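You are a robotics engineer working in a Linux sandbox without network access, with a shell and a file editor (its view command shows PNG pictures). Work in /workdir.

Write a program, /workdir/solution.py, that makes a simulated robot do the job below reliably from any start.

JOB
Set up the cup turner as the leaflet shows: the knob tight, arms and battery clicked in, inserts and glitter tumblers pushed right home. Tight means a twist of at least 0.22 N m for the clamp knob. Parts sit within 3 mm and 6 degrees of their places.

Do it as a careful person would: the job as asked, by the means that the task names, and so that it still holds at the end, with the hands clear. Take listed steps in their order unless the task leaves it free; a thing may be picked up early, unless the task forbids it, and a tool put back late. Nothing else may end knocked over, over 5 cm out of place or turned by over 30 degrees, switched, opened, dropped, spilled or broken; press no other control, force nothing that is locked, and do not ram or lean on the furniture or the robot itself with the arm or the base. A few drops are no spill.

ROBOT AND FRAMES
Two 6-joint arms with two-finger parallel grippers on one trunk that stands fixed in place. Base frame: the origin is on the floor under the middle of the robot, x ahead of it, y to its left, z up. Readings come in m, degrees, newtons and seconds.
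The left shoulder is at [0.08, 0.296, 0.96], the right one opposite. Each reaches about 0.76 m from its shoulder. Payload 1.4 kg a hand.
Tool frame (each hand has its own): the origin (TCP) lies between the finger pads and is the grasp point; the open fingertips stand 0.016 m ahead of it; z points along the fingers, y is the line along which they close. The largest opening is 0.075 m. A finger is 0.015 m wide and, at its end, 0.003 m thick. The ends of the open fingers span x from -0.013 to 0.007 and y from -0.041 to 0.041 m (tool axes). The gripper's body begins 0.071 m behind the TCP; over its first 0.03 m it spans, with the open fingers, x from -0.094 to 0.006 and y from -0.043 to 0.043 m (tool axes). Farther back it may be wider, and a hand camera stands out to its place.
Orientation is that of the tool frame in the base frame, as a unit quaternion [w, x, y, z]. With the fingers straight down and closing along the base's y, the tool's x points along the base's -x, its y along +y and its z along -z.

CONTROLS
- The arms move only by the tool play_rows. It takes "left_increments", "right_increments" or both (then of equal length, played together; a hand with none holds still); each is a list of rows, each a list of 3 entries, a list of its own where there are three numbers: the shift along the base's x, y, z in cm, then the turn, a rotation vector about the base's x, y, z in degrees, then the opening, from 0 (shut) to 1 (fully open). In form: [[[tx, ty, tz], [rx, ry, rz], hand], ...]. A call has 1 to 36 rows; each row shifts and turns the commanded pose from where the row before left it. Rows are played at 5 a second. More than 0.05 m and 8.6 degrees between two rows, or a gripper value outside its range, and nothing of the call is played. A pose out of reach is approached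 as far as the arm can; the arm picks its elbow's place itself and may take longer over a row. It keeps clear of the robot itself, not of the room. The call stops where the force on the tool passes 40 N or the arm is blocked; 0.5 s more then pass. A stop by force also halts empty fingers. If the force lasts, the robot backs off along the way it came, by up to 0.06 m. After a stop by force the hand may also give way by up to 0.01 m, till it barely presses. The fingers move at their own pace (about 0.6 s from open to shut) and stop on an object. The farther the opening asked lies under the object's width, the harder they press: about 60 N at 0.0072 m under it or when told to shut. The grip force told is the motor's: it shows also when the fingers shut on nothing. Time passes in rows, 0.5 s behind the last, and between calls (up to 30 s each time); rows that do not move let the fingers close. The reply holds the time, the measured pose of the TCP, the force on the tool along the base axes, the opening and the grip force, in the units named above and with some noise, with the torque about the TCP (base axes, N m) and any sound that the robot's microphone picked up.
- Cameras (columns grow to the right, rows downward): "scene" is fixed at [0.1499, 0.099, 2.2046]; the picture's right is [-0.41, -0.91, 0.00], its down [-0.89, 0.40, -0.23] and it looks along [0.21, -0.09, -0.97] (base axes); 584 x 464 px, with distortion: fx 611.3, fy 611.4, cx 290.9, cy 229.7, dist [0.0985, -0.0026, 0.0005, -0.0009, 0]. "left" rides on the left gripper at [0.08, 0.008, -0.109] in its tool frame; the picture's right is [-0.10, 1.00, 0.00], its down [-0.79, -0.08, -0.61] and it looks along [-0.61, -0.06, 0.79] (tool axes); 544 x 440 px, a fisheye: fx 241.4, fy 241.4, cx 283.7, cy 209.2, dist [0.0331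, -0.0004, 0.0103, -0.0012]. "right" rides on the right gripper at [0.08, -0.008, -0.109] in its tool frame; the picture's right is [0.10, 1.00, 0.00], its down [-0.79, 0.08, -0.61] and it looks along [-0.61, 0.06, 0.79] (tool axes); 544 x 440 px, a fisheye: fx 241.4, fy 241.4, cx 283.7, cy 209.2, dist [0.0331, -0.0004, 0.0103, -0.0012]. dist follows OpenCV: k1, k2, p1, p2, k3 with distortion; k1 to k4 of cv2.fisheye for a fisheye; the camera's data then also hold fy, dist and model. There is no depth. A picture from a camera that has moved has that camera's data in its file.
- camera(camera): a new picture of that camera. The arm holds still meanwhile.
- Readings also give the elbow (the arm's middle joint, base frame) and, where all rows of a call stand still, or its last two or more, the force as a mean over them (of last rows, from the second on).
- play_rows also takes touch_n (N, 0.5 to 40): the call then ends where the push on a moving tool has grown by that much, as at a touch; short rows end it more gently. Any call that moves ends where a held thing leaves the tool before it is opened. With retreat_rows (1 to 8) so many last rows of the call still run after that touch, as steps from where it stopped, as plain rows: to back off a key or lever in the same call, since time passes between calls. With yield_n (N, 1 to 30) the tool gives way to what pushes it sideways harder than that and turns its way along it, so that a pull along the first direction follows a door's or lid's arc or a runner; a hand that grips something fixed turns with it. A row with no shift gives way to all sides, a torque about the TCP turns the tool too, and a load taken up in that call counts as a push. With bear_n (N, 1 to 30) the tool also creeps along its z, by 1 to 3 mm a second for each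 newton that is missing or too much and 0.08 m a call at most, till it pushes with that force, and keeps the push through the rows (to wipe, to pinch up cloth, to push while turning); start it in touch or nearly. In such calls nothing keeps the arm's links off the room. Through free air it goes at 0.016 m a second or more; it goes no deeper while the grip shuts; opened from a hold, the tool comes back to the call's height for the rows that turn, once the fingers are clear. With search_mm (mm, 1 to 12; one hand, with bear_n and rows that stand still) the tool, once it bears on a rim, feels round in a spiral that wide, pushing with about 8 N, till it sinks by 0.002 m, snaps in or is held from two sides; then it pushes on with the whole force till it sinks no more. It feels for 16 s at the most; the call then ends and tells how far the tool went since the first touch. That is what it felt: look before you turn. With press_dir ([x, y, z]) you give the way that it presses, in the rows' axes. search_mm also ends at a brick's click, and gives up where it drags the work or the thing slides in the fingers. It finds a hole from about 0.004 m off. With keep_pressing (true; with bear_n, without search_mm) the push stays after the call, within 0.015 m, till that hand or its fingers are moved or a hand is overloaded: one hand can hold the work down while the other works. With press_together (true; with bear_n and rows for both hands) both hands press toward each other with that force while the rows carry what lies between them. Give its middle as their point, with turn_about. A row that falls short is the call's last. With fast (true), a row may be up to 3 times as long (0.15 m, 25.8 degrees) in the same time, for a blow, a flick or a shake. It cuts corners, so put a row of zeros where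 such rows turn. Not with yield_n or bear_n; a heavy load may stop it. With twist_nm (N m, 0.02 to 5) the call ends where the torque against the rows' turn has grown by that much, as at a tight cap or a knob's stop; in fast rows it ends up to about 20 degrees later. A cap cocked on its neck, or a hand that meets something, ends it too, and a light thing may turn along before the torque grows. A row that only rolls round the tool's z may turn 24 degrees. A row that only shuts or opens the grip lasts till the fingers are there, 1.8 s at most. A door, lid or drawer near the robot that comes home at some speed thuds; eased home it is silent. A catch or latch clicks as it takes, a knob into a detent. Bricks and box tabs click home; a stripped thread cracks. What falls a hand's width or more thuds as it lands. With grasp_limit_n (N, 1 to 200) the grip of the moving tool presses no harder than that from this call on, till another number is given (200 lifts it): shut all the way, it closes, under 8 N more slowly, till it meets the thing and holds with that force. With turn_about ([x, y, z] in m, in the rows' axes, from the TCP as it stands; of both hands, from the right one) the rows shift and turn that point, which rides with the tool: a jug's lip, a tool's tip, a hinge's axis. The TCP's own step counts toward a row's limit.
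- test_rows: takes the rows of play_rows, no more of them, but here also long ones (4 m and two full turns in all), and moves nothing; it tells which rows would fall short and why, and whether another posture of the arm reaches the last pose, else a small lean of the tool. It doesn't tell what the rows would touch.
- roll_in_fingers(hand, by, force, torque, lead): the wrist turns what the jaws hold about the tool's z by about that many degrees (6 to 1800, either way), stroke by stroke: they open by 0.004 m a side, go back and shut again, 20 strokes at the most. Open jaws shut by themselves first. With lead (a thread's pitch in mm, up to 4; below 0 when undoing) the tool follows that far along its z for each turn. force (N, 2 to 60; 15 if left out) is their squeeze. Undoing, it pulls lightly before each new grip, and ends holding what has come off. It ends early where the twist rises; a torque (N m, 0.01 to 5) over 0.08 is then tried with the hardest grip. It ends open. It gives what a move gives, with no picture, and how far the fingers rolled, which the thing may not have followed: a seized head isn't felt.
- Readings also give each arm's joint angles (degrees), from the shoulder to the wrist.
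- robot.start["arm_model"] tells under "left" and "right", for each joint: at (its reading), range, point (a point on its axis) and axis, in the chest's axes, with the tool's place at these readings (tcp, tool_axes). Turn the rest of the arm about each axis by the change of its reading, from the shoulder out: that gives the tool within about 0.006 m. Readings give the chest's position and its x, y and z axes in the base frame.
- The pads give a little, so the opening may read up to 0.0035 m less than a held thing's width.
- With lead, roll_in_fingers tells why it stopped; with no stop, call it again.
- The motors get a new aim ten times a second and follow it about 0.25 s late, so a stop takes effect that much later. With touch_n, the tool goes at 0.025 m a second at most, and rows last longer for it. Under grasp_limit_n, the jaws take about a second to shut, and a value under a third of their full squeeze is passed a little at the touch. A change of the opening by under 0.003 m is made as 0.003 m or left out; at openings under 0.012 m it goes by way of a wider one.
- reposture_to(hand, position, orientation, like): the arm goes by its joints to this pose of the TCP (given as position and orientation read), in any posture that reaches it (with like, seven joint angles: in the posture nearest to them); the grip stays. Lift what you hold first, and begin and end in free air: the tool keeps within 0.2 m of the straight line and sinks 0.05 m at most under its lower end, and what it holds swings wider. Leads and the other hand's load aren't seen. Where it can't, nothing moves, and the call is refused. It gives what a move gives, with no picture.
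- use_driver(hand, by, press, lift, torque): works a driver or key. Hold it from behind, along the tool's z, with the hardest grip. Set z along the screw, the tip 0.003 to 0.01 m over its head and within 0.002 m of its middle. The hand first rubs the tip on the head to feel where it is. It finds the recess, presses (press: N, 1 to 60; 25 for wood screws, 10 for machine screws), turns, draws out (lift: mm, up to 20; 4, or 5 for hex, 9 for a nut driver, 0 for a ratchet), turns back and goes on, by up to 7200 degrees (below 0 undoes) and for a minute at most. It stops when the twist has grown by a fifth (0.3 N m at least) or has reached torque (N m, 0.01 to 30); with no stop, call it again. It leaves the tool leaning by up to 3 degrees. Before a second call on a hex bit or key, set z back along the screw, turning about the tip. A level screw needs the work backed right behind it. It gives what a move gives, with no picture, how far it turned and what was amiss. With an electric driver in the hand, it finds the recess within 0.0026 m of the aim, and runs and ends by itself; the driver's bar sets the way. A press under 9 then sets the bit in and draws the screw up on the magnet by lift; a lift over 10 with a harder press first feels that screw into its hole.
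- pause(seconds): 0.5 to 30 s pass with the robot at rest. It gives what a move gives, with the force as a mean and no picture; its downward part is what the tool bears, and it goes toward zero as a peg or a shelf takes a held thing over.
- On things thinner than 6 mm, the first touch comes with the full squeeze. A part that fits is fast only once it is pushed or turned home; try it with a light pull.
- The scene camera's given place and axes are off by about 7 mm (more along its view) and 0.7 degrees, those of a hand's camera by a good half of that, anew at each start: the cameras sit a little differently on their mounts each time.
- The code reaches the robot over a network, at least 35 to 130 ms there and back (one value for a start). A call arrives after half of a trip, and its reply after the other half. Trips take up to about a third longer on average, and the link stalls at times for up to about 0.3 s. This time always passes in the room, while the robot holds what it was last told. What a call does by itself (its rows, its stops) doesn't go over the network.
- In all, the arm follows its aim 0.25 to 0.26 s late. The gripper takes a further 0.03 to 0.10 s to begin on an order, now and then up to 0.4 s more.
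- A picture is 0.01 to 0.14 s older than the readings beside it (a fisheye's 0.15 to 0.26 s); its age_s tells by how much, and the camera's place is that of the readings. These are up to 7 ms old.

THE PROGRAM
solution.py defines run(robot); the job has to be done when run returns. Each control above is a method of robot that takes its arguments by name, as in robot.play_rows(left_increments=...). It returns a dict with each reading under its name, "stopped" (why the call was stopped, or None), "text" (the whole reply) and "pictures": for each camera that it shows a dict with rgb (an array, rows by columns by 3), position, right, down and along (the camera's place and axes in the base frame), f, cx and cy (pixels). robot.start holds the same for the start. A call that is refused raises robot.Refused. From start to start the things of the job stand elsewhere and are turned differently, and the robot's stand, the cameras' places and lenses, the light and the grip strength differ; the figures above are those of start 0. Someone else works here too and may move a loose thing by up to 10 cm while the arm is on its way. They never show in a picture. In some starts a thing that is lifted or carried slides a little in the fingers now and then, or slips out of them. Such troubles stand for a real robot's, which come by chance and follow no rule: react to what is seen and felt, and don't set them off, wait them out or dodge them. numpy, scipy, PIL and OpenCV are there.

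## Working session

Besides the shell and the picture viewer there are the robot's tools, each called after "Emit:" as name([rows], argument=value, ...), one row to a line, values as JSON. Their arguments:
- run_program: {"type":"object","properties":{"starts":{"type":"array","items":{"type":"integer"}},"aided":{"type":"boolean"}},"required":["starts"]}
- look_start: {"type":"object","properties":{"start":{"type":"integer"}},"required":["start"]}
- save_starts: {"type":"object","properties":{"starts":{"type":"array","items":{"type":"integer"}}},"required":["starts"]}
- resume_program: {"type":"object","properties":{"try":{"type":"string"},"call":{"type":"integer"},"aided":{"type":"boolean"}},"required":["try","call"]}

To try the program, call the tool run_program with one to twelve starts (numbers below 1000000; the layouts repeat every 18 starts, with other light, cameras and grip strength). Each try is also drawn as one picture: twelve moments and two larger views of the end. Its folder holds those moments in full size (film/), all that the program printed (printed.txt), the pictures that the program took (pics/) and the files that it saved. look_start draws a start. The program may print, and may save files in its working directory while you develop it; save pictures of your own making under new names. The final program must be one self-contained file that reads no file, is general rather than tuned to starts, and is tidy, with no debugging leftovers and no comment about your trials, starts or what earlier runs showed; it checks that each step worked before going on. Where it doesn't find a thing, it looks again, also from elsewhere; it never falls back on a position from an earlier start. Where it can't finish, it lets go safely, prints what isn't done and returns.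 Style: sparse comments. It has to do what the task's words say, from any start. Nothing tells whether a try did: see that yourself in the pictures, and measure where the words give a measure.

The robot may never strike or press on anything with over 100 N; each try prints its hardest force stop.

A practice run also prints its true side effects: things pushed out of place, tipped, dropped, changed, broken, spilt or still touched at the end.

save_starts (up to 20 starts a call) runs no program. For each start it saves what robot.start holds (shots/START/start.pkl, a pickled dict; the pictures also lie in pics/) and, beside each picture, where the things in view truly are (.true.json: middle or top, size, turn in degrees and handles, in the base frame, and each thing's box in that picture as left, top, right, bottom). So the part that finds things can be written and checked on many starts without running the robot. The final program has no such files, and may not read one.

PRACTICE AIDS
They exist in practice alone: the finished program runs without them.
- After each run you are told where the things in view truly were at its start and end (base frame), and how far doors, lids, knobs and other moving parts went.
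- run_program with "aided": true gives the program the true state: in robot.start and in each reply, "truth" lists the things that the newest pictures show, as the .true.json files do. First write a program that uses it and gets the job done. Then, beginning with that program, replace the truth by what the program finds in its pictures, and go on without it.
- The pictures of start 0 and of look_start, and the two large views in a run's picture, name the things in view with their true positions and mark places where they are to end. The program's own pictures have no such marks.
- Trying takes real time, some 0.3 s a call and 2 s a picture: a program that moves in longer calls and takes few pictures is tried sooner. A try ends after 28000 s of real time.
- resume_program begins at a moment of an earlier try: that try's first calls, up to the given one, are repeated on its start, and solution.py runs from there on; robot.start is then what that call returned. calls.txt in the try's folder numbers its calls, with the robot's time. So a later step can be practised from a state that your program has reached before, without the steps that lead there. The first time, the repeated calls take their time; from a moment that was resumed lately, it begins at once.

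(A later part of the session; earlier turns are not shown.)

View /tmp/ends043.png

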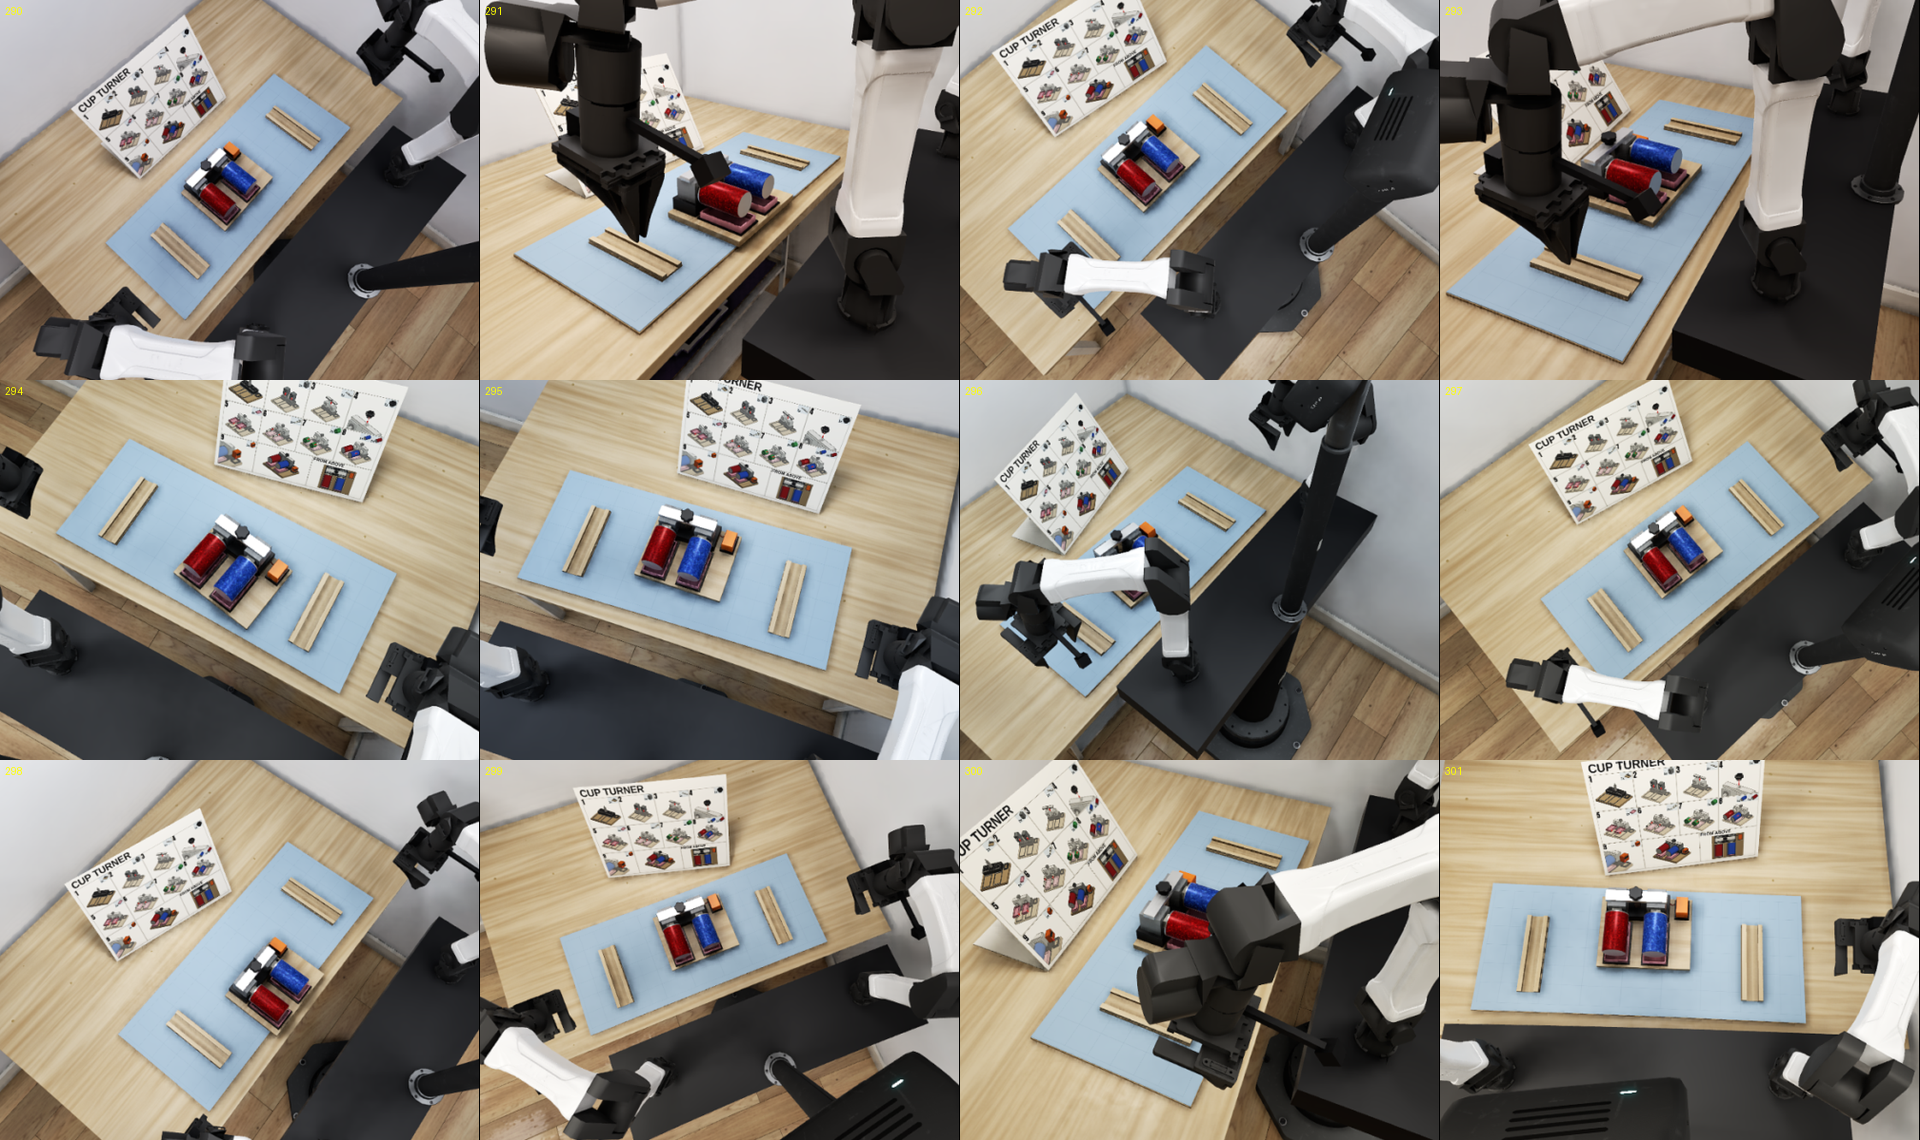

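Emit:
run_program(starts=[302,303,304,305,306,307])

```text
start 302: the program ran to its end; ended at 1533 s after 1044 calls; force stops 0; side effects: none; picture: runs/044_start302/film.png
truly, at the start (base frame, m): turner base middle [0.476, 0.086, 0.807], turned 86.0 degrees; turner motor middle [0.55, 0.257, 0.779], turned -89.0 degrees; drip pan middle [0.521, 0.472, 0.756], turned 81.0 degrees; cup insert middle [0.382, 0.348, 0.778], turned -89.0 degrees; glitter tumbler middle [0.499, -0.207, 0.783], turned -89.0 degrees; turner motor middle [0.538, -0.097, 0.779], turned 1.0 degrees; drip pan middle [0.642, -0.106, 0.756], turned -177.0 degrees; cup insert middle [0.388, -0.208, 0.778], turned -89.0 degrees; glitter tumbler middle [0.493, 0.349, 0.783], turned -89.0 degrees; clamp bar middle [0.308, 0.098, 0.753], turned -107.0 degrees; turner arm middle [0.397, 0.242, 0.76], turned -89.0 degrees; turner arm middle [0.4, -0.102, 0.76], turned -89.0 degrees; clamp knob middle [0.304, -0.069, 0.758], turned 149.0 degrees; battery pack middle [0.49, -0.291, 0.763], turned -53.0 degrees; cup rest middle [0.448, 0.349, 0.753], turned -89.0 degrees; work board middle [0.471, 0.071, 0.744], turned -89.0 degrees
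truly, at the end (base frame, m): turner base middle [0.448, 0.089, 0.807], turned -86.0 degrees; turner motor middle [0.496, 0.161, 0.811], turned -86.0 degrees; drip pan middle [0.411, 0.154, 0.773], turned 95.0 degrees; glitter tumbler middle [0.419, 0.155, 0.818], turned -85.0 degrees; turner motor middle [0.503, 0.065, 0.811], turned -86.0 degrees; drip pan middle [0.419, 0.059, 0.773], turned -86.0 degrees; glitter tumbler middle [0.426, 0.059, 0.818], turned 94.0 degrees; clamp bar middle [0.508, 0.113, 0.847], turned -86.0 degrees; turner arm middle [0.427, 0.155, 0.82], turned -86.0 degrees; turner arm middle [0.435, 0.06, 0.82], turned -86.0 degrees; clamp knob middle [0.508, 0.114, 0.862], turned 165.0 degrees; battery pack middle [0.517, 0.002, 0.786], turned -86.0 degrees; cup rest middle [0.449, 0.348, 0.753], turned -89.0 degrees; cup rest middle [0.455, -0.207, 0.753], turned -89.0 degrees
right tumbler: the blue fell from the left hand
right tumbler: the blue fell from the left hand
The cup turner is set up.

start 303: the program ran to its end; ended at 1318 s after 888 calls; force stops 0; side effects: none; picture: runs/044_start303/film.png
truly, at the start (base frame, m): turner base middle [0.433, 0.044, 0.807], turned -89.0 degrees; turner motor middle [0.494, 0.231, 0.779], turned -89.0 degrees; drip pan middle [0.433, 0.435, 0.756], turned -51.0 degrees; cup insert middle [0.325, 0.32, 0.778], turned -89.0 degrees; glitter tumbler middle [0.45, -0.233, 0.783], turned -89.0 degrees; turner motor middle [0.487, -0.123, 0.779], turned 1.0 degrees; drip pan middle [0.39, -0.374, 0.756], turned 3.0 degrees; cup insert middle [0.339, -0.236, 0.778], turned -89.0 degrees; glitter tumbler middle [0.436, 0.323, 0.783], turned -89.0 degrees; clamp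 bar middle [0.287, 0.086, 0.753], turned -89.0 degrees; turner arm middle [0.341, 0.214, 0.76], turned -89.0 degrees; turner arm middle [0.35, -0.13, 0.76], turned -89.0 degrees; clamp knob middle [0.311, -0.071, 0.758], turned 97.0 degrees; battery pack middle [0.245, -0.147, 0.761], turned -179.0 degrees; cup rest middle [0.405, -0.234, 0.753], turned -89.0 degrees; work board middle [0.418, 0.044, 0.744], turned -89.0 degrees
truly, at the end (base frame, m): turner base middle [0.436, 0.045, 0.807], turned -89.0 degrees; turner motor middle [0.488, 0.113, 0.811], turned -89.0 degrees; drip pan middle [0.403, 0.112, 0.773], turned -89.0 degrees; glitter tumbler middle [0.411, 0.112, 0.818], turned -89.0 degrees; turner motor middle [0.49, 0.018, 0.811], turned -89.0 degrees; drip pan middle [0.405, 0.016, 0.773], turned 91.0 degrees; glitter tumbler middle [0.413, 0.016, 0.818], turned -89.0 degrees; clamp bar middle [0.498, 0.065, 0.847], turned -89.0 degrees; turner arm middle [0.419, 0.112, 0.82], turned -89.0 degrees; turner arm middle [0.421, 0.017, 0.82], turned -89.0 degrees; clamp knob middle [0.498, 0.066, 0.862], turned 89.0 degrees; battery pack middle [0.5, -0.046, 0.786], turned -89.0 degrees; cup rest middle [0.392, 0.321, 0.753], turned -89.0 degrees; cup rest middle [0.405, -0.235, 0.753], turned -89.0 degrees
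The cup turner is set up.

start 304: the program ran to its end; ended at 1341 s after 916 calls; force stops 0; side effects: none; picture: runs/044_start304/film.png
truly, at the start (base frame, m): turner base middle [0.511, 0.073, 0.807], turned -90.0 degrees; turner motor middle [0.578, 0.257, 0.779], turned -90.0 degrees; drip pan middle [0.416, 0.485, 0.756], turned 123.0 degrees; cup insert middle [0.411, 0.351, 0.778], turned -90.0 degrees; glitter tumbler middle [0.52, -0.205, 0.783], turned -90.0 degrees; turner motor middle [0.56, -0.096, 0.779], turned 0.0 degrees; drip pan middle [0.411, -0.321, 0.756], turned -25.0 degrees; cup insert middle [0.409, -0.205, 0.778], turned -90.0 degrees; glitter tumbler middle [0.522, 0.351, 0.783], turned -90.0 degrees; clamp bar middle [0.366, 0.118, 0.753], turned -90.0 degrees; turner arm middle [0.424, 0.245, 0.76], turned -90.0 degrees; turner arm middle [0.423, -0.099, 0.76], turned -90.0 degrees; clamp knob middle [0.338, -0.054, 0.758], turned -177.0 degrees; battery pack middle [0.636, -0.266, 0.763], turned 17.0 degrees; work board middle [0.496, 0.073, 0.744], turned -90.0 degrees; cup rest middle [0.477, 0.351, 0.753], turned -90.0 degrees
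truly, at the end (base frame, m): turner base middle [0.45, 0.097, 0.807], turned -91.0 degrees; turner motor middle [0.505, 0.163, 0.811], turned -91.0 degrees; drip pan middle [0.421, 0.165, 0.773], turned 89.0 degrees; glitter tumbler middle [0.427, 0.166, 0.818], turned -91.0 degrees; turner motor middle [0.503, 0.068, 0.811], turned -91.0 degrees; drip pan middle [0.418, 0.07, 0.773], turned -91.0 degrees; glitter tumbler middle [0.426, 0.07, 0.818], turned -91.0 degrees; clamp bar middle [0.513, 0.116, 0.847], turned -92.0 degrees; turner arm middle [0.436, 0.165, 0.82], turned -91.0 degrees; turner arm middle [0.434, 0.069, 0.82], turned -91.0 degrees; clamp knob middle [0.513, 0.115, 0.862], turned 162.0 degrees; battery pack middle [0.51, 0.004, 0.786], turned -91.0 degrees; cup rest middle [0.477, 0.351, 0.753], turned -90.0 degrees; cup rest middle [0.475, -0.205, 0.753], turned -90.0 degrees
The cup turner is set up.

start 305: the program ran to its end; ended at 1653 s after 1073 calls; force stops 0; side effects: none; picture: runs/044_start305/film.png
truly, at the start (base frame, m): turner base middle [0.524, -0.027, 0.807], turned -89.0 degrees; turner motor middle [0.585, 0.159, 0.779], turned -89.0 degrees; drip pan middle [0.427, 0.378, 0.756], turned 56.0 degrees; cup insert middle [0.416, 0.249, 0.778], turned -89.0 degrees; glitter tumbler middle [0.54, -0.305, 0.783], turned -89.0 degrees; turner motor middle [0.578, -0.195, 0.779], turned 1.0 degrees; drip pan middle [0.401, -0.42, 0.756], turned 161.0 degrees; cup insert middle [0.429, -0.307, 0.778], turned -89.0 degrees; glitter tumbler middle [0.527, 0.251, 0.783], turned -89.0 degrees; clamp bar middle [0.376, 0.041, 0.753], turned 89.0 degrees; turner arm middle [0.432, 0.143, 0.76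], turned -89.0 degrees; turner arm middle [0.44, -0.201, 0.76], turned -89.0 degrees; clamp knob middle [0.327, -0.031, 0.75], turned 70.0 degrees; battery pack middle [0.641, -0.212, 0.763], turned 23.0 degrees; cup rest middle [0.482, 0.25, 0.753], turned -89.0 degrees; cup rest middle [0.495, -0.306, 0.753], turned -89.0 degrees
truly, at the end (base frame, m): turner base middle [0.421, -0.032, 0.807], turned -89.0 degrees; turner motor middle [0.473, 0.037, 0.811], turned -89.0 degrees; drip pan middle [0.389, 0.035, 0.773], turned 91.0 degrees; glitter tumbler middle [0.396, 0.036, 0.818], turned -89.0 degrees; turner motor middle [0.475, -0.059, 0.811], turned -89.0 degrees; drip pan middle [0.39, -0.06, 0.773], turned 91.0 degrees; glitter tumbler middle [0.398, -0.06, 0.818], turned -89.0 degrees; clamp bar middle [0.483, -0.011, 0.847], turned 91.0 degrees; turner arm middle [0.405, 0.036, 0.82], turned -89.0 degrees; turner arm middle [0.406, -0.06, 0.82], turned -89.0 degrees; clamp knob middle [0.483, -0.011, 0.862], turned -17.0 degrees; battery pack middle [0.485, -0.123, 0.786], turned -89.0 degrees; cup rest middle [0.496, -0.305, 0.753], turned -89.0 degrees; cup rest middle [0.483, 0.25, 0.753], turned -89.0 degrees
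clamp bar: the bar fell from the right hand
The cup turner is set up.

start 306: the program ran to its end; ended at 1587 s after 1022 calls; force stops 0; side effects: none; picture: runs/044_start306/film.png
truly, at the start (base frame, m): turner base middle [0.526, 0.105, 0.807], turned -88.0 degrees; turner motor middle [0.586, 0.292, 0.779], turned -88.0 degrees; drip pan middle [0.43, 0.481, 0.756], turned -107.0 degrees; cup insert middle [0.417, 0.38, 0.778], turned -88.0 degrees; glitter tumbler middle [0.544, -0.173, 0.783], turned -88.0 degrees; turner motor middle [0.581, -0.062, 0.779], turned 2.0 degrees; drip pan middle [0.641, -0.32, 0.754], turned -104.0 degrees; cup insert middle [0.433, -0.176, 0.778], turned -88.0 degrees; glitter tumbler middle [0.528, 0.383, 0.783], turned -88.0 degrees; clamp bar middle [0.347, 0.13, 0.753], turned -100.0 degrees; turner arm middle [0.433, 0.274, 0.76], turned -88.0 degrees; turner arm middle [0.443, -0.069, 0.76], turned -88.0 degrees; clamp knob middle [0.314, -0.011, 0.755], turned 86.0 degrees; battery pack middle [0.668, -0.13, 0.763], turned -9.0 degrees; work board middle [0.511, 0.105, 0.744], turned -88.0 degrees; cup rest middle [0.483, 0.382, 0.753], turned -88.0 degrees
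truly, at the end (base frame, m): turner base middle [0.435, 0.107, 0.807], turned -88.0 degrees; turner motor middle [0.485, 0.177, 0.811], turned -88.0 degrees; drip pan middle [0.4, 0.173, 0.773], turned -88.0 degrees; glitter tumbler middle [0.408, 0.174, 0.818], turned -88.0 degrees; turner motor middle [0.489, 0.081, 0.811], turned -88.0 degrees; drip pan middle [0.404, 0.077, 0.773], turned -88.0 degrees; glitter tumbler middle [0.412, 0.078, 0.818], turned -88.0 degrees; clamp bar middle [0.496, 0.129, 0.847], turned -88.0 degrees; turner arm middle [0.416, 0.174, 0.82], turned -88.0 degrees; turner arm middle [0.421, 0.078, 0.82], turned -88.0 degrees; clamp knob middle [0.496, 0.129, 0.862], turned -163.0 degrees; battery pack middle [0.501, 0.018, 0.787], turned -88.0 degrees; cup rest middle [0.483, 0.382, 0.753], turned -88.0 degrees; cup rest middle [0.499, -0.174, 0.753], turned -88.0 degrees
left motor: the left motor didn't go in
The cup turner is set up.

start 307: the program ran to its end; ended at 1396 s after 953 calls; force stops 0; side effects: none; picture: runs/044_start307/film.png
truly, at the start (base frame, m): turner base middle [0.382, 0.047, 0.807], turned -90.0 degrees; turner motor middle [0.446, 0.233, 0.779], turned -90.0 degrees; drip pan middle [0.319, 0.454, 0.756], turned 38.0 degrees; cup insert middle [0.278, 0.324, 0.778], turned -90.0 degrees; glitter tumbler middle [0.394, -0.231, 0.783], turned -90.0 degrees; turner motor middle [0.433, -0.121, 0.779], turned 0.0 degrees; drip pan middle [0.377, -0.326, 0.756], turned -104.0 degrees; cup insert middle [0.283, -0.232, 0.778], turned -90.0 degrees; glitter tumbler middle [0.389, 0.325, 0.783], turned -90.0 degrees; clamp bar middle [0.221, 0.107, 0.753], turned 88.0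 degrees; turner arm middle [0.293, 0.218, 0.76], turned -90.0 degrees; turner arm middle [0.296, -0.125, 0.76], turned -90.0 degrees; clamp knob middle [0.2, -0.107, 0.758], turned 155.0 degrees; battery pack middle [0.502, -0.329, 0.763], turned 9.0 degrees; cup rest middle [0.349, -0.231, 0.753], turned -90.0 degrees; work board middle [0.367, 0.047, 0.744], turned -90.0 degrees
truly, at the end (base frame, m): turner base middle [0.385, 0.049, 0.807], turned -90.0 degrees; turner motor middle [0.439, 0.117, 0.811], turned -90.0 degrees; drip pan middle [0.353, 0.116, 0.773], turned 90.0 degrees; glitter tumbler middle [0.361, 0.117, 0.818], turned -90.0 degrees; turner motor middle [0.439, 0.021, 0.811], turned -90.0 degrees; drip pan middle [0.353, 0.021, 0.773], turned -90.0 degrees; glitter tumbler middle [0.361, 0.021, 0.818], turned -90.0 degrees; clamp bar middle [0.448, 0.068, 0.847], turned 90.0 degrees; turner arm middle [0.37, 0.117, 0.82], turned -90.0 degrees; turner arm middle [0.37, 0.021, 0.82], turned -90.0 degrees; clamp knob middle [0.447, 0.069, 0.862], turned -59.0 degrees; battery pack middle [0.447, -0.042, 0.787], turned -90.0 degrees; cup rest middle [0.345, 0.326, 0.753], turned -90.0 degrees; cup rest middle [0.35, -0.231, 0.753], turned -90.0 degrees
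The cup turner is set up.
```

```bash
cd /workdir; cmp solution.py runs/044_start302/solution.py && echo same; python3 - <<'E'
from PIL import Image, ImageDraw
import glob, numpy as np
W,H=600,476
M=Image.new('RGB',(W*3,H*2))
for i,k in enumerate(range(302,308)):
    fs=sorted(glob.glob(f'runs/044_start{k}/film/*'))
    im=Image.open(fs[-1]).convert('RGB').crop((68,0,572,400)).resize((W,H),Image.LANCZOS)
    ImageDraw.Draw(im).text((5,5),str(k),fill=(255,255,0))
    M.paste(im,((i%3)*W,(i//3)*H))
M.save('/tmp/ends044.png')
# end poses in the base's own frame (mm): motorL, panL, tumL, motorR, panR, tumR, bar, armL, armR, knob, battery
D={302:((.448,.089),-86,[(.496,.161),(.411,.154),(.419,.155),(.503,.065),(.419,.059),(.426,.059),(.508,.113),(.427,.155),(.435,.06),(.508,.114),(.517,.002)]),
303:((.436,.045),-89,[(.488,.113),(.403,.112),(.411,.112),(.49,.018),(.405,.016),(.413,.016),(.498,.065),(.419,.112),(.421,.017),(.498,.066),(.5,-.046)]),
304:((.45,.097),-91,[(.505,.163),(.421,.165),(.427,.166),(.503,.068),(.418,.07),(.426,.07),(.513,.116),(.436,.165),(.434,.069),(.513,.115),(.51,.004)]),
305:((.421,-.032),-89,[(.473,.037),(.389,.035),(.396,.036),(.475,-.059),(.39,-.06),(.398,-.06),(.483,-.011),(.405,.036),(.406,-.06),(.483,-.011),(.485,-.123)]),
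306:((.435,.107),-88,[(.485,.177),(.4,.173),(.408,.174),(.489,.081),(.404,.077),(.412,.078),(.496,.129),(.416,.174),(.421,.078),(.496,.129),(.501,.018)]),
307:((.385,.049),-90,[(.439,.117),(.353,.116),(.361,.117),(.439,.021),(.353,.021),(.361,.021),(.448,.068),(.37,.117),(.37,.021),(.447,.069),(.447,-.042)])}
for k,(b,a,P) in D.items():
    t=np.radians(a+90);R=np.array([[np.cos(t),np.sin(t)],[-np.sin(t),np.cos(t)]])
    print(k,' '.join('(%4.0f,%4.0f)'%tuple(1000*R@(np.array(p)-b)) for p in P))
E
```

```text
same
302 (  53,  68) ( -32,  67) ( -24,  68) (  53, -28) ( -31, -28) ( -24, -28) (  62,  20) ( -16,  67) ( -15, -28) (  62,  21) (  63, -92)
303 (  53,  67) ( -32,  68) ( -24,  67) (  54, -28) ( -32, -28) ( -24, -29) (  62,  19) ( -16,  67) ( -15, -28) (  62,  20) (  62, -92)
304 (  54,  67) ( -30,  67) ( -24,  69) (  53, -28) ( -32, -28) ( -24, -27) (  63,  20) ( -15,  68) ( -16, -28) (  63,  19) (  62, -92)
305 (  53,  68) ( -31,  68) ( -24,  68) (  54, -28) ( -31, -27) ( -23, -28) (  62,  20) ( -15,  68) ( -15, -28) (  62,  20) (  62, -92)
306 (  52,  68) ( -33,  67) ( -25,  68) (  53, -28) ( -32, -29) ( -24, -28) (  62,  20) ( -17,  68) ( -15, -28) (  62,  20) (  63, -91)
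307 (  54,  68) ( -32,  67) ( -24,  68) (  54, -28) ( -32, -28) ( -24, -28) (  63,  19) ( -15,  68) ( -15, -28) (  62,  20) (  62, -91)
```

View /tmp/ends044.png

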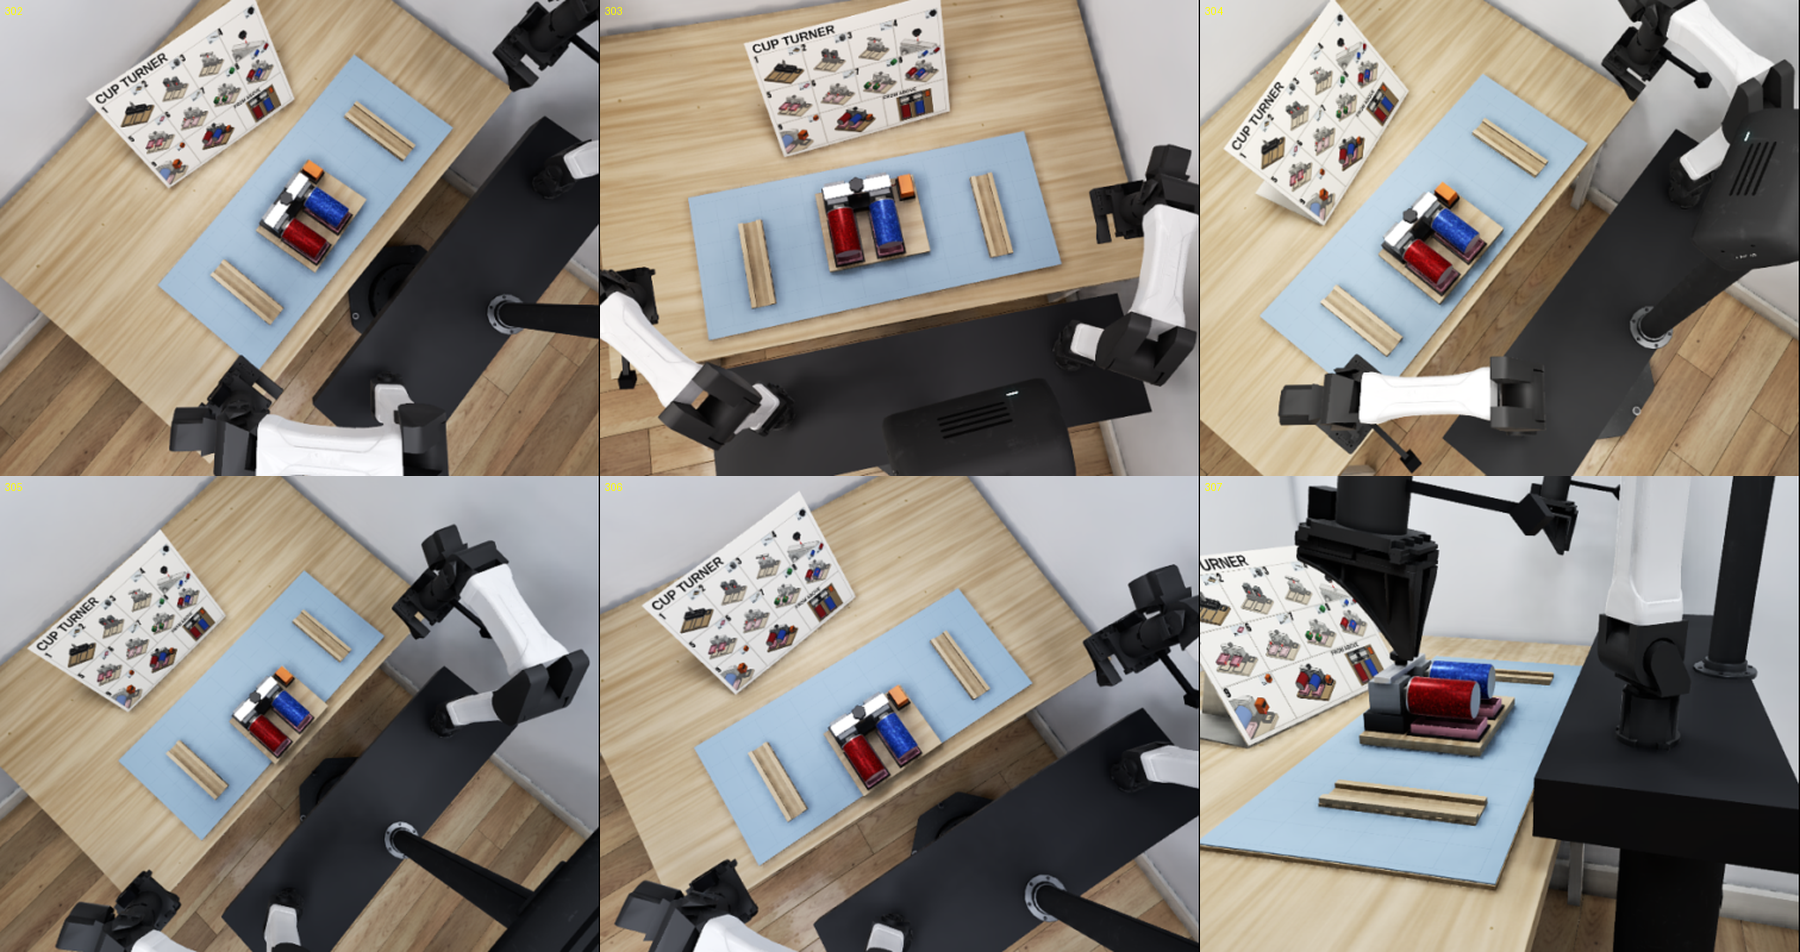

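View /workdir/runs/044_start302/film.png

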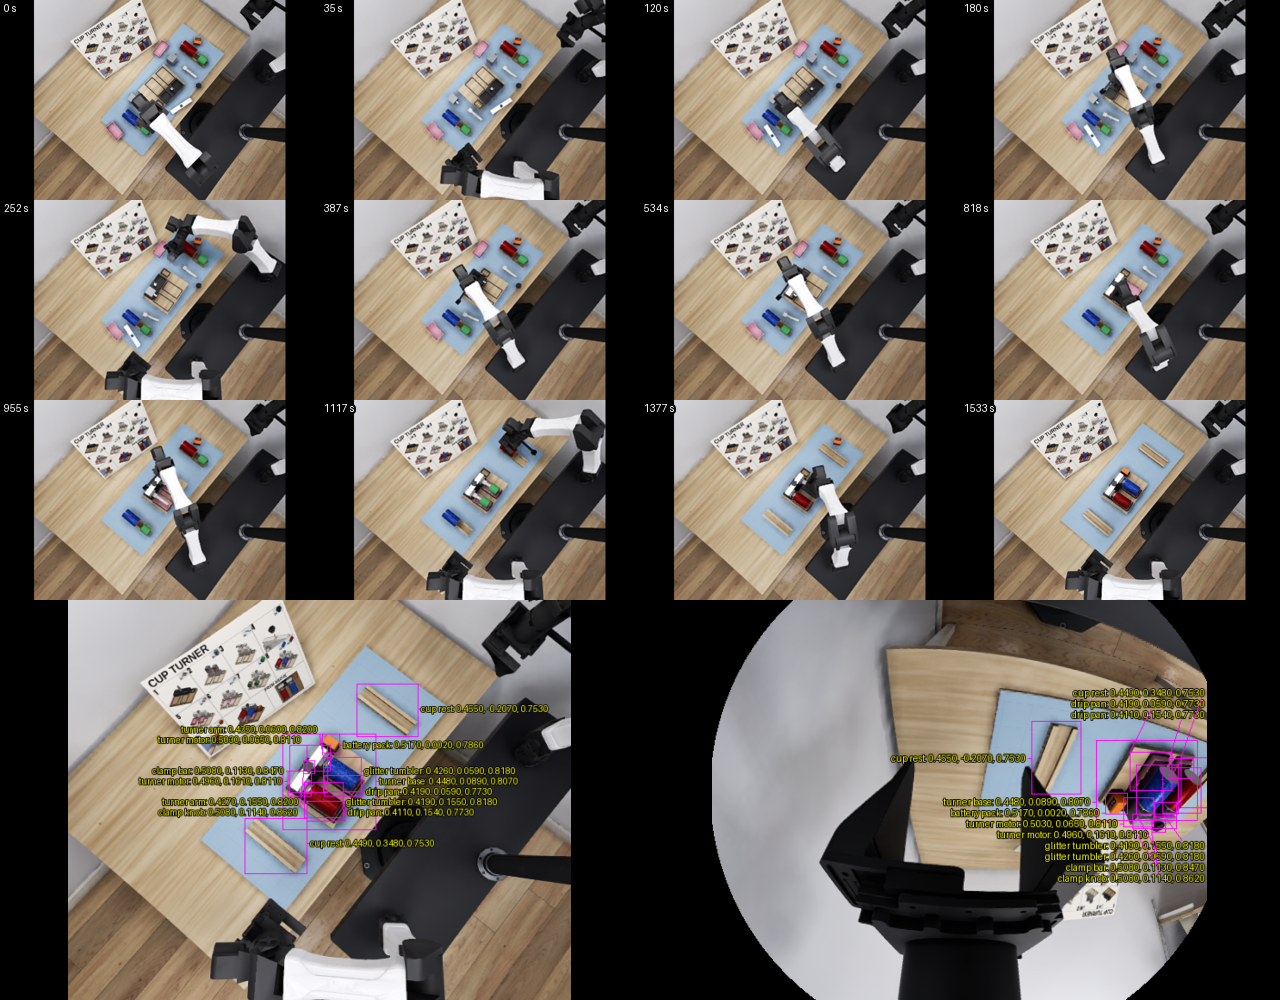

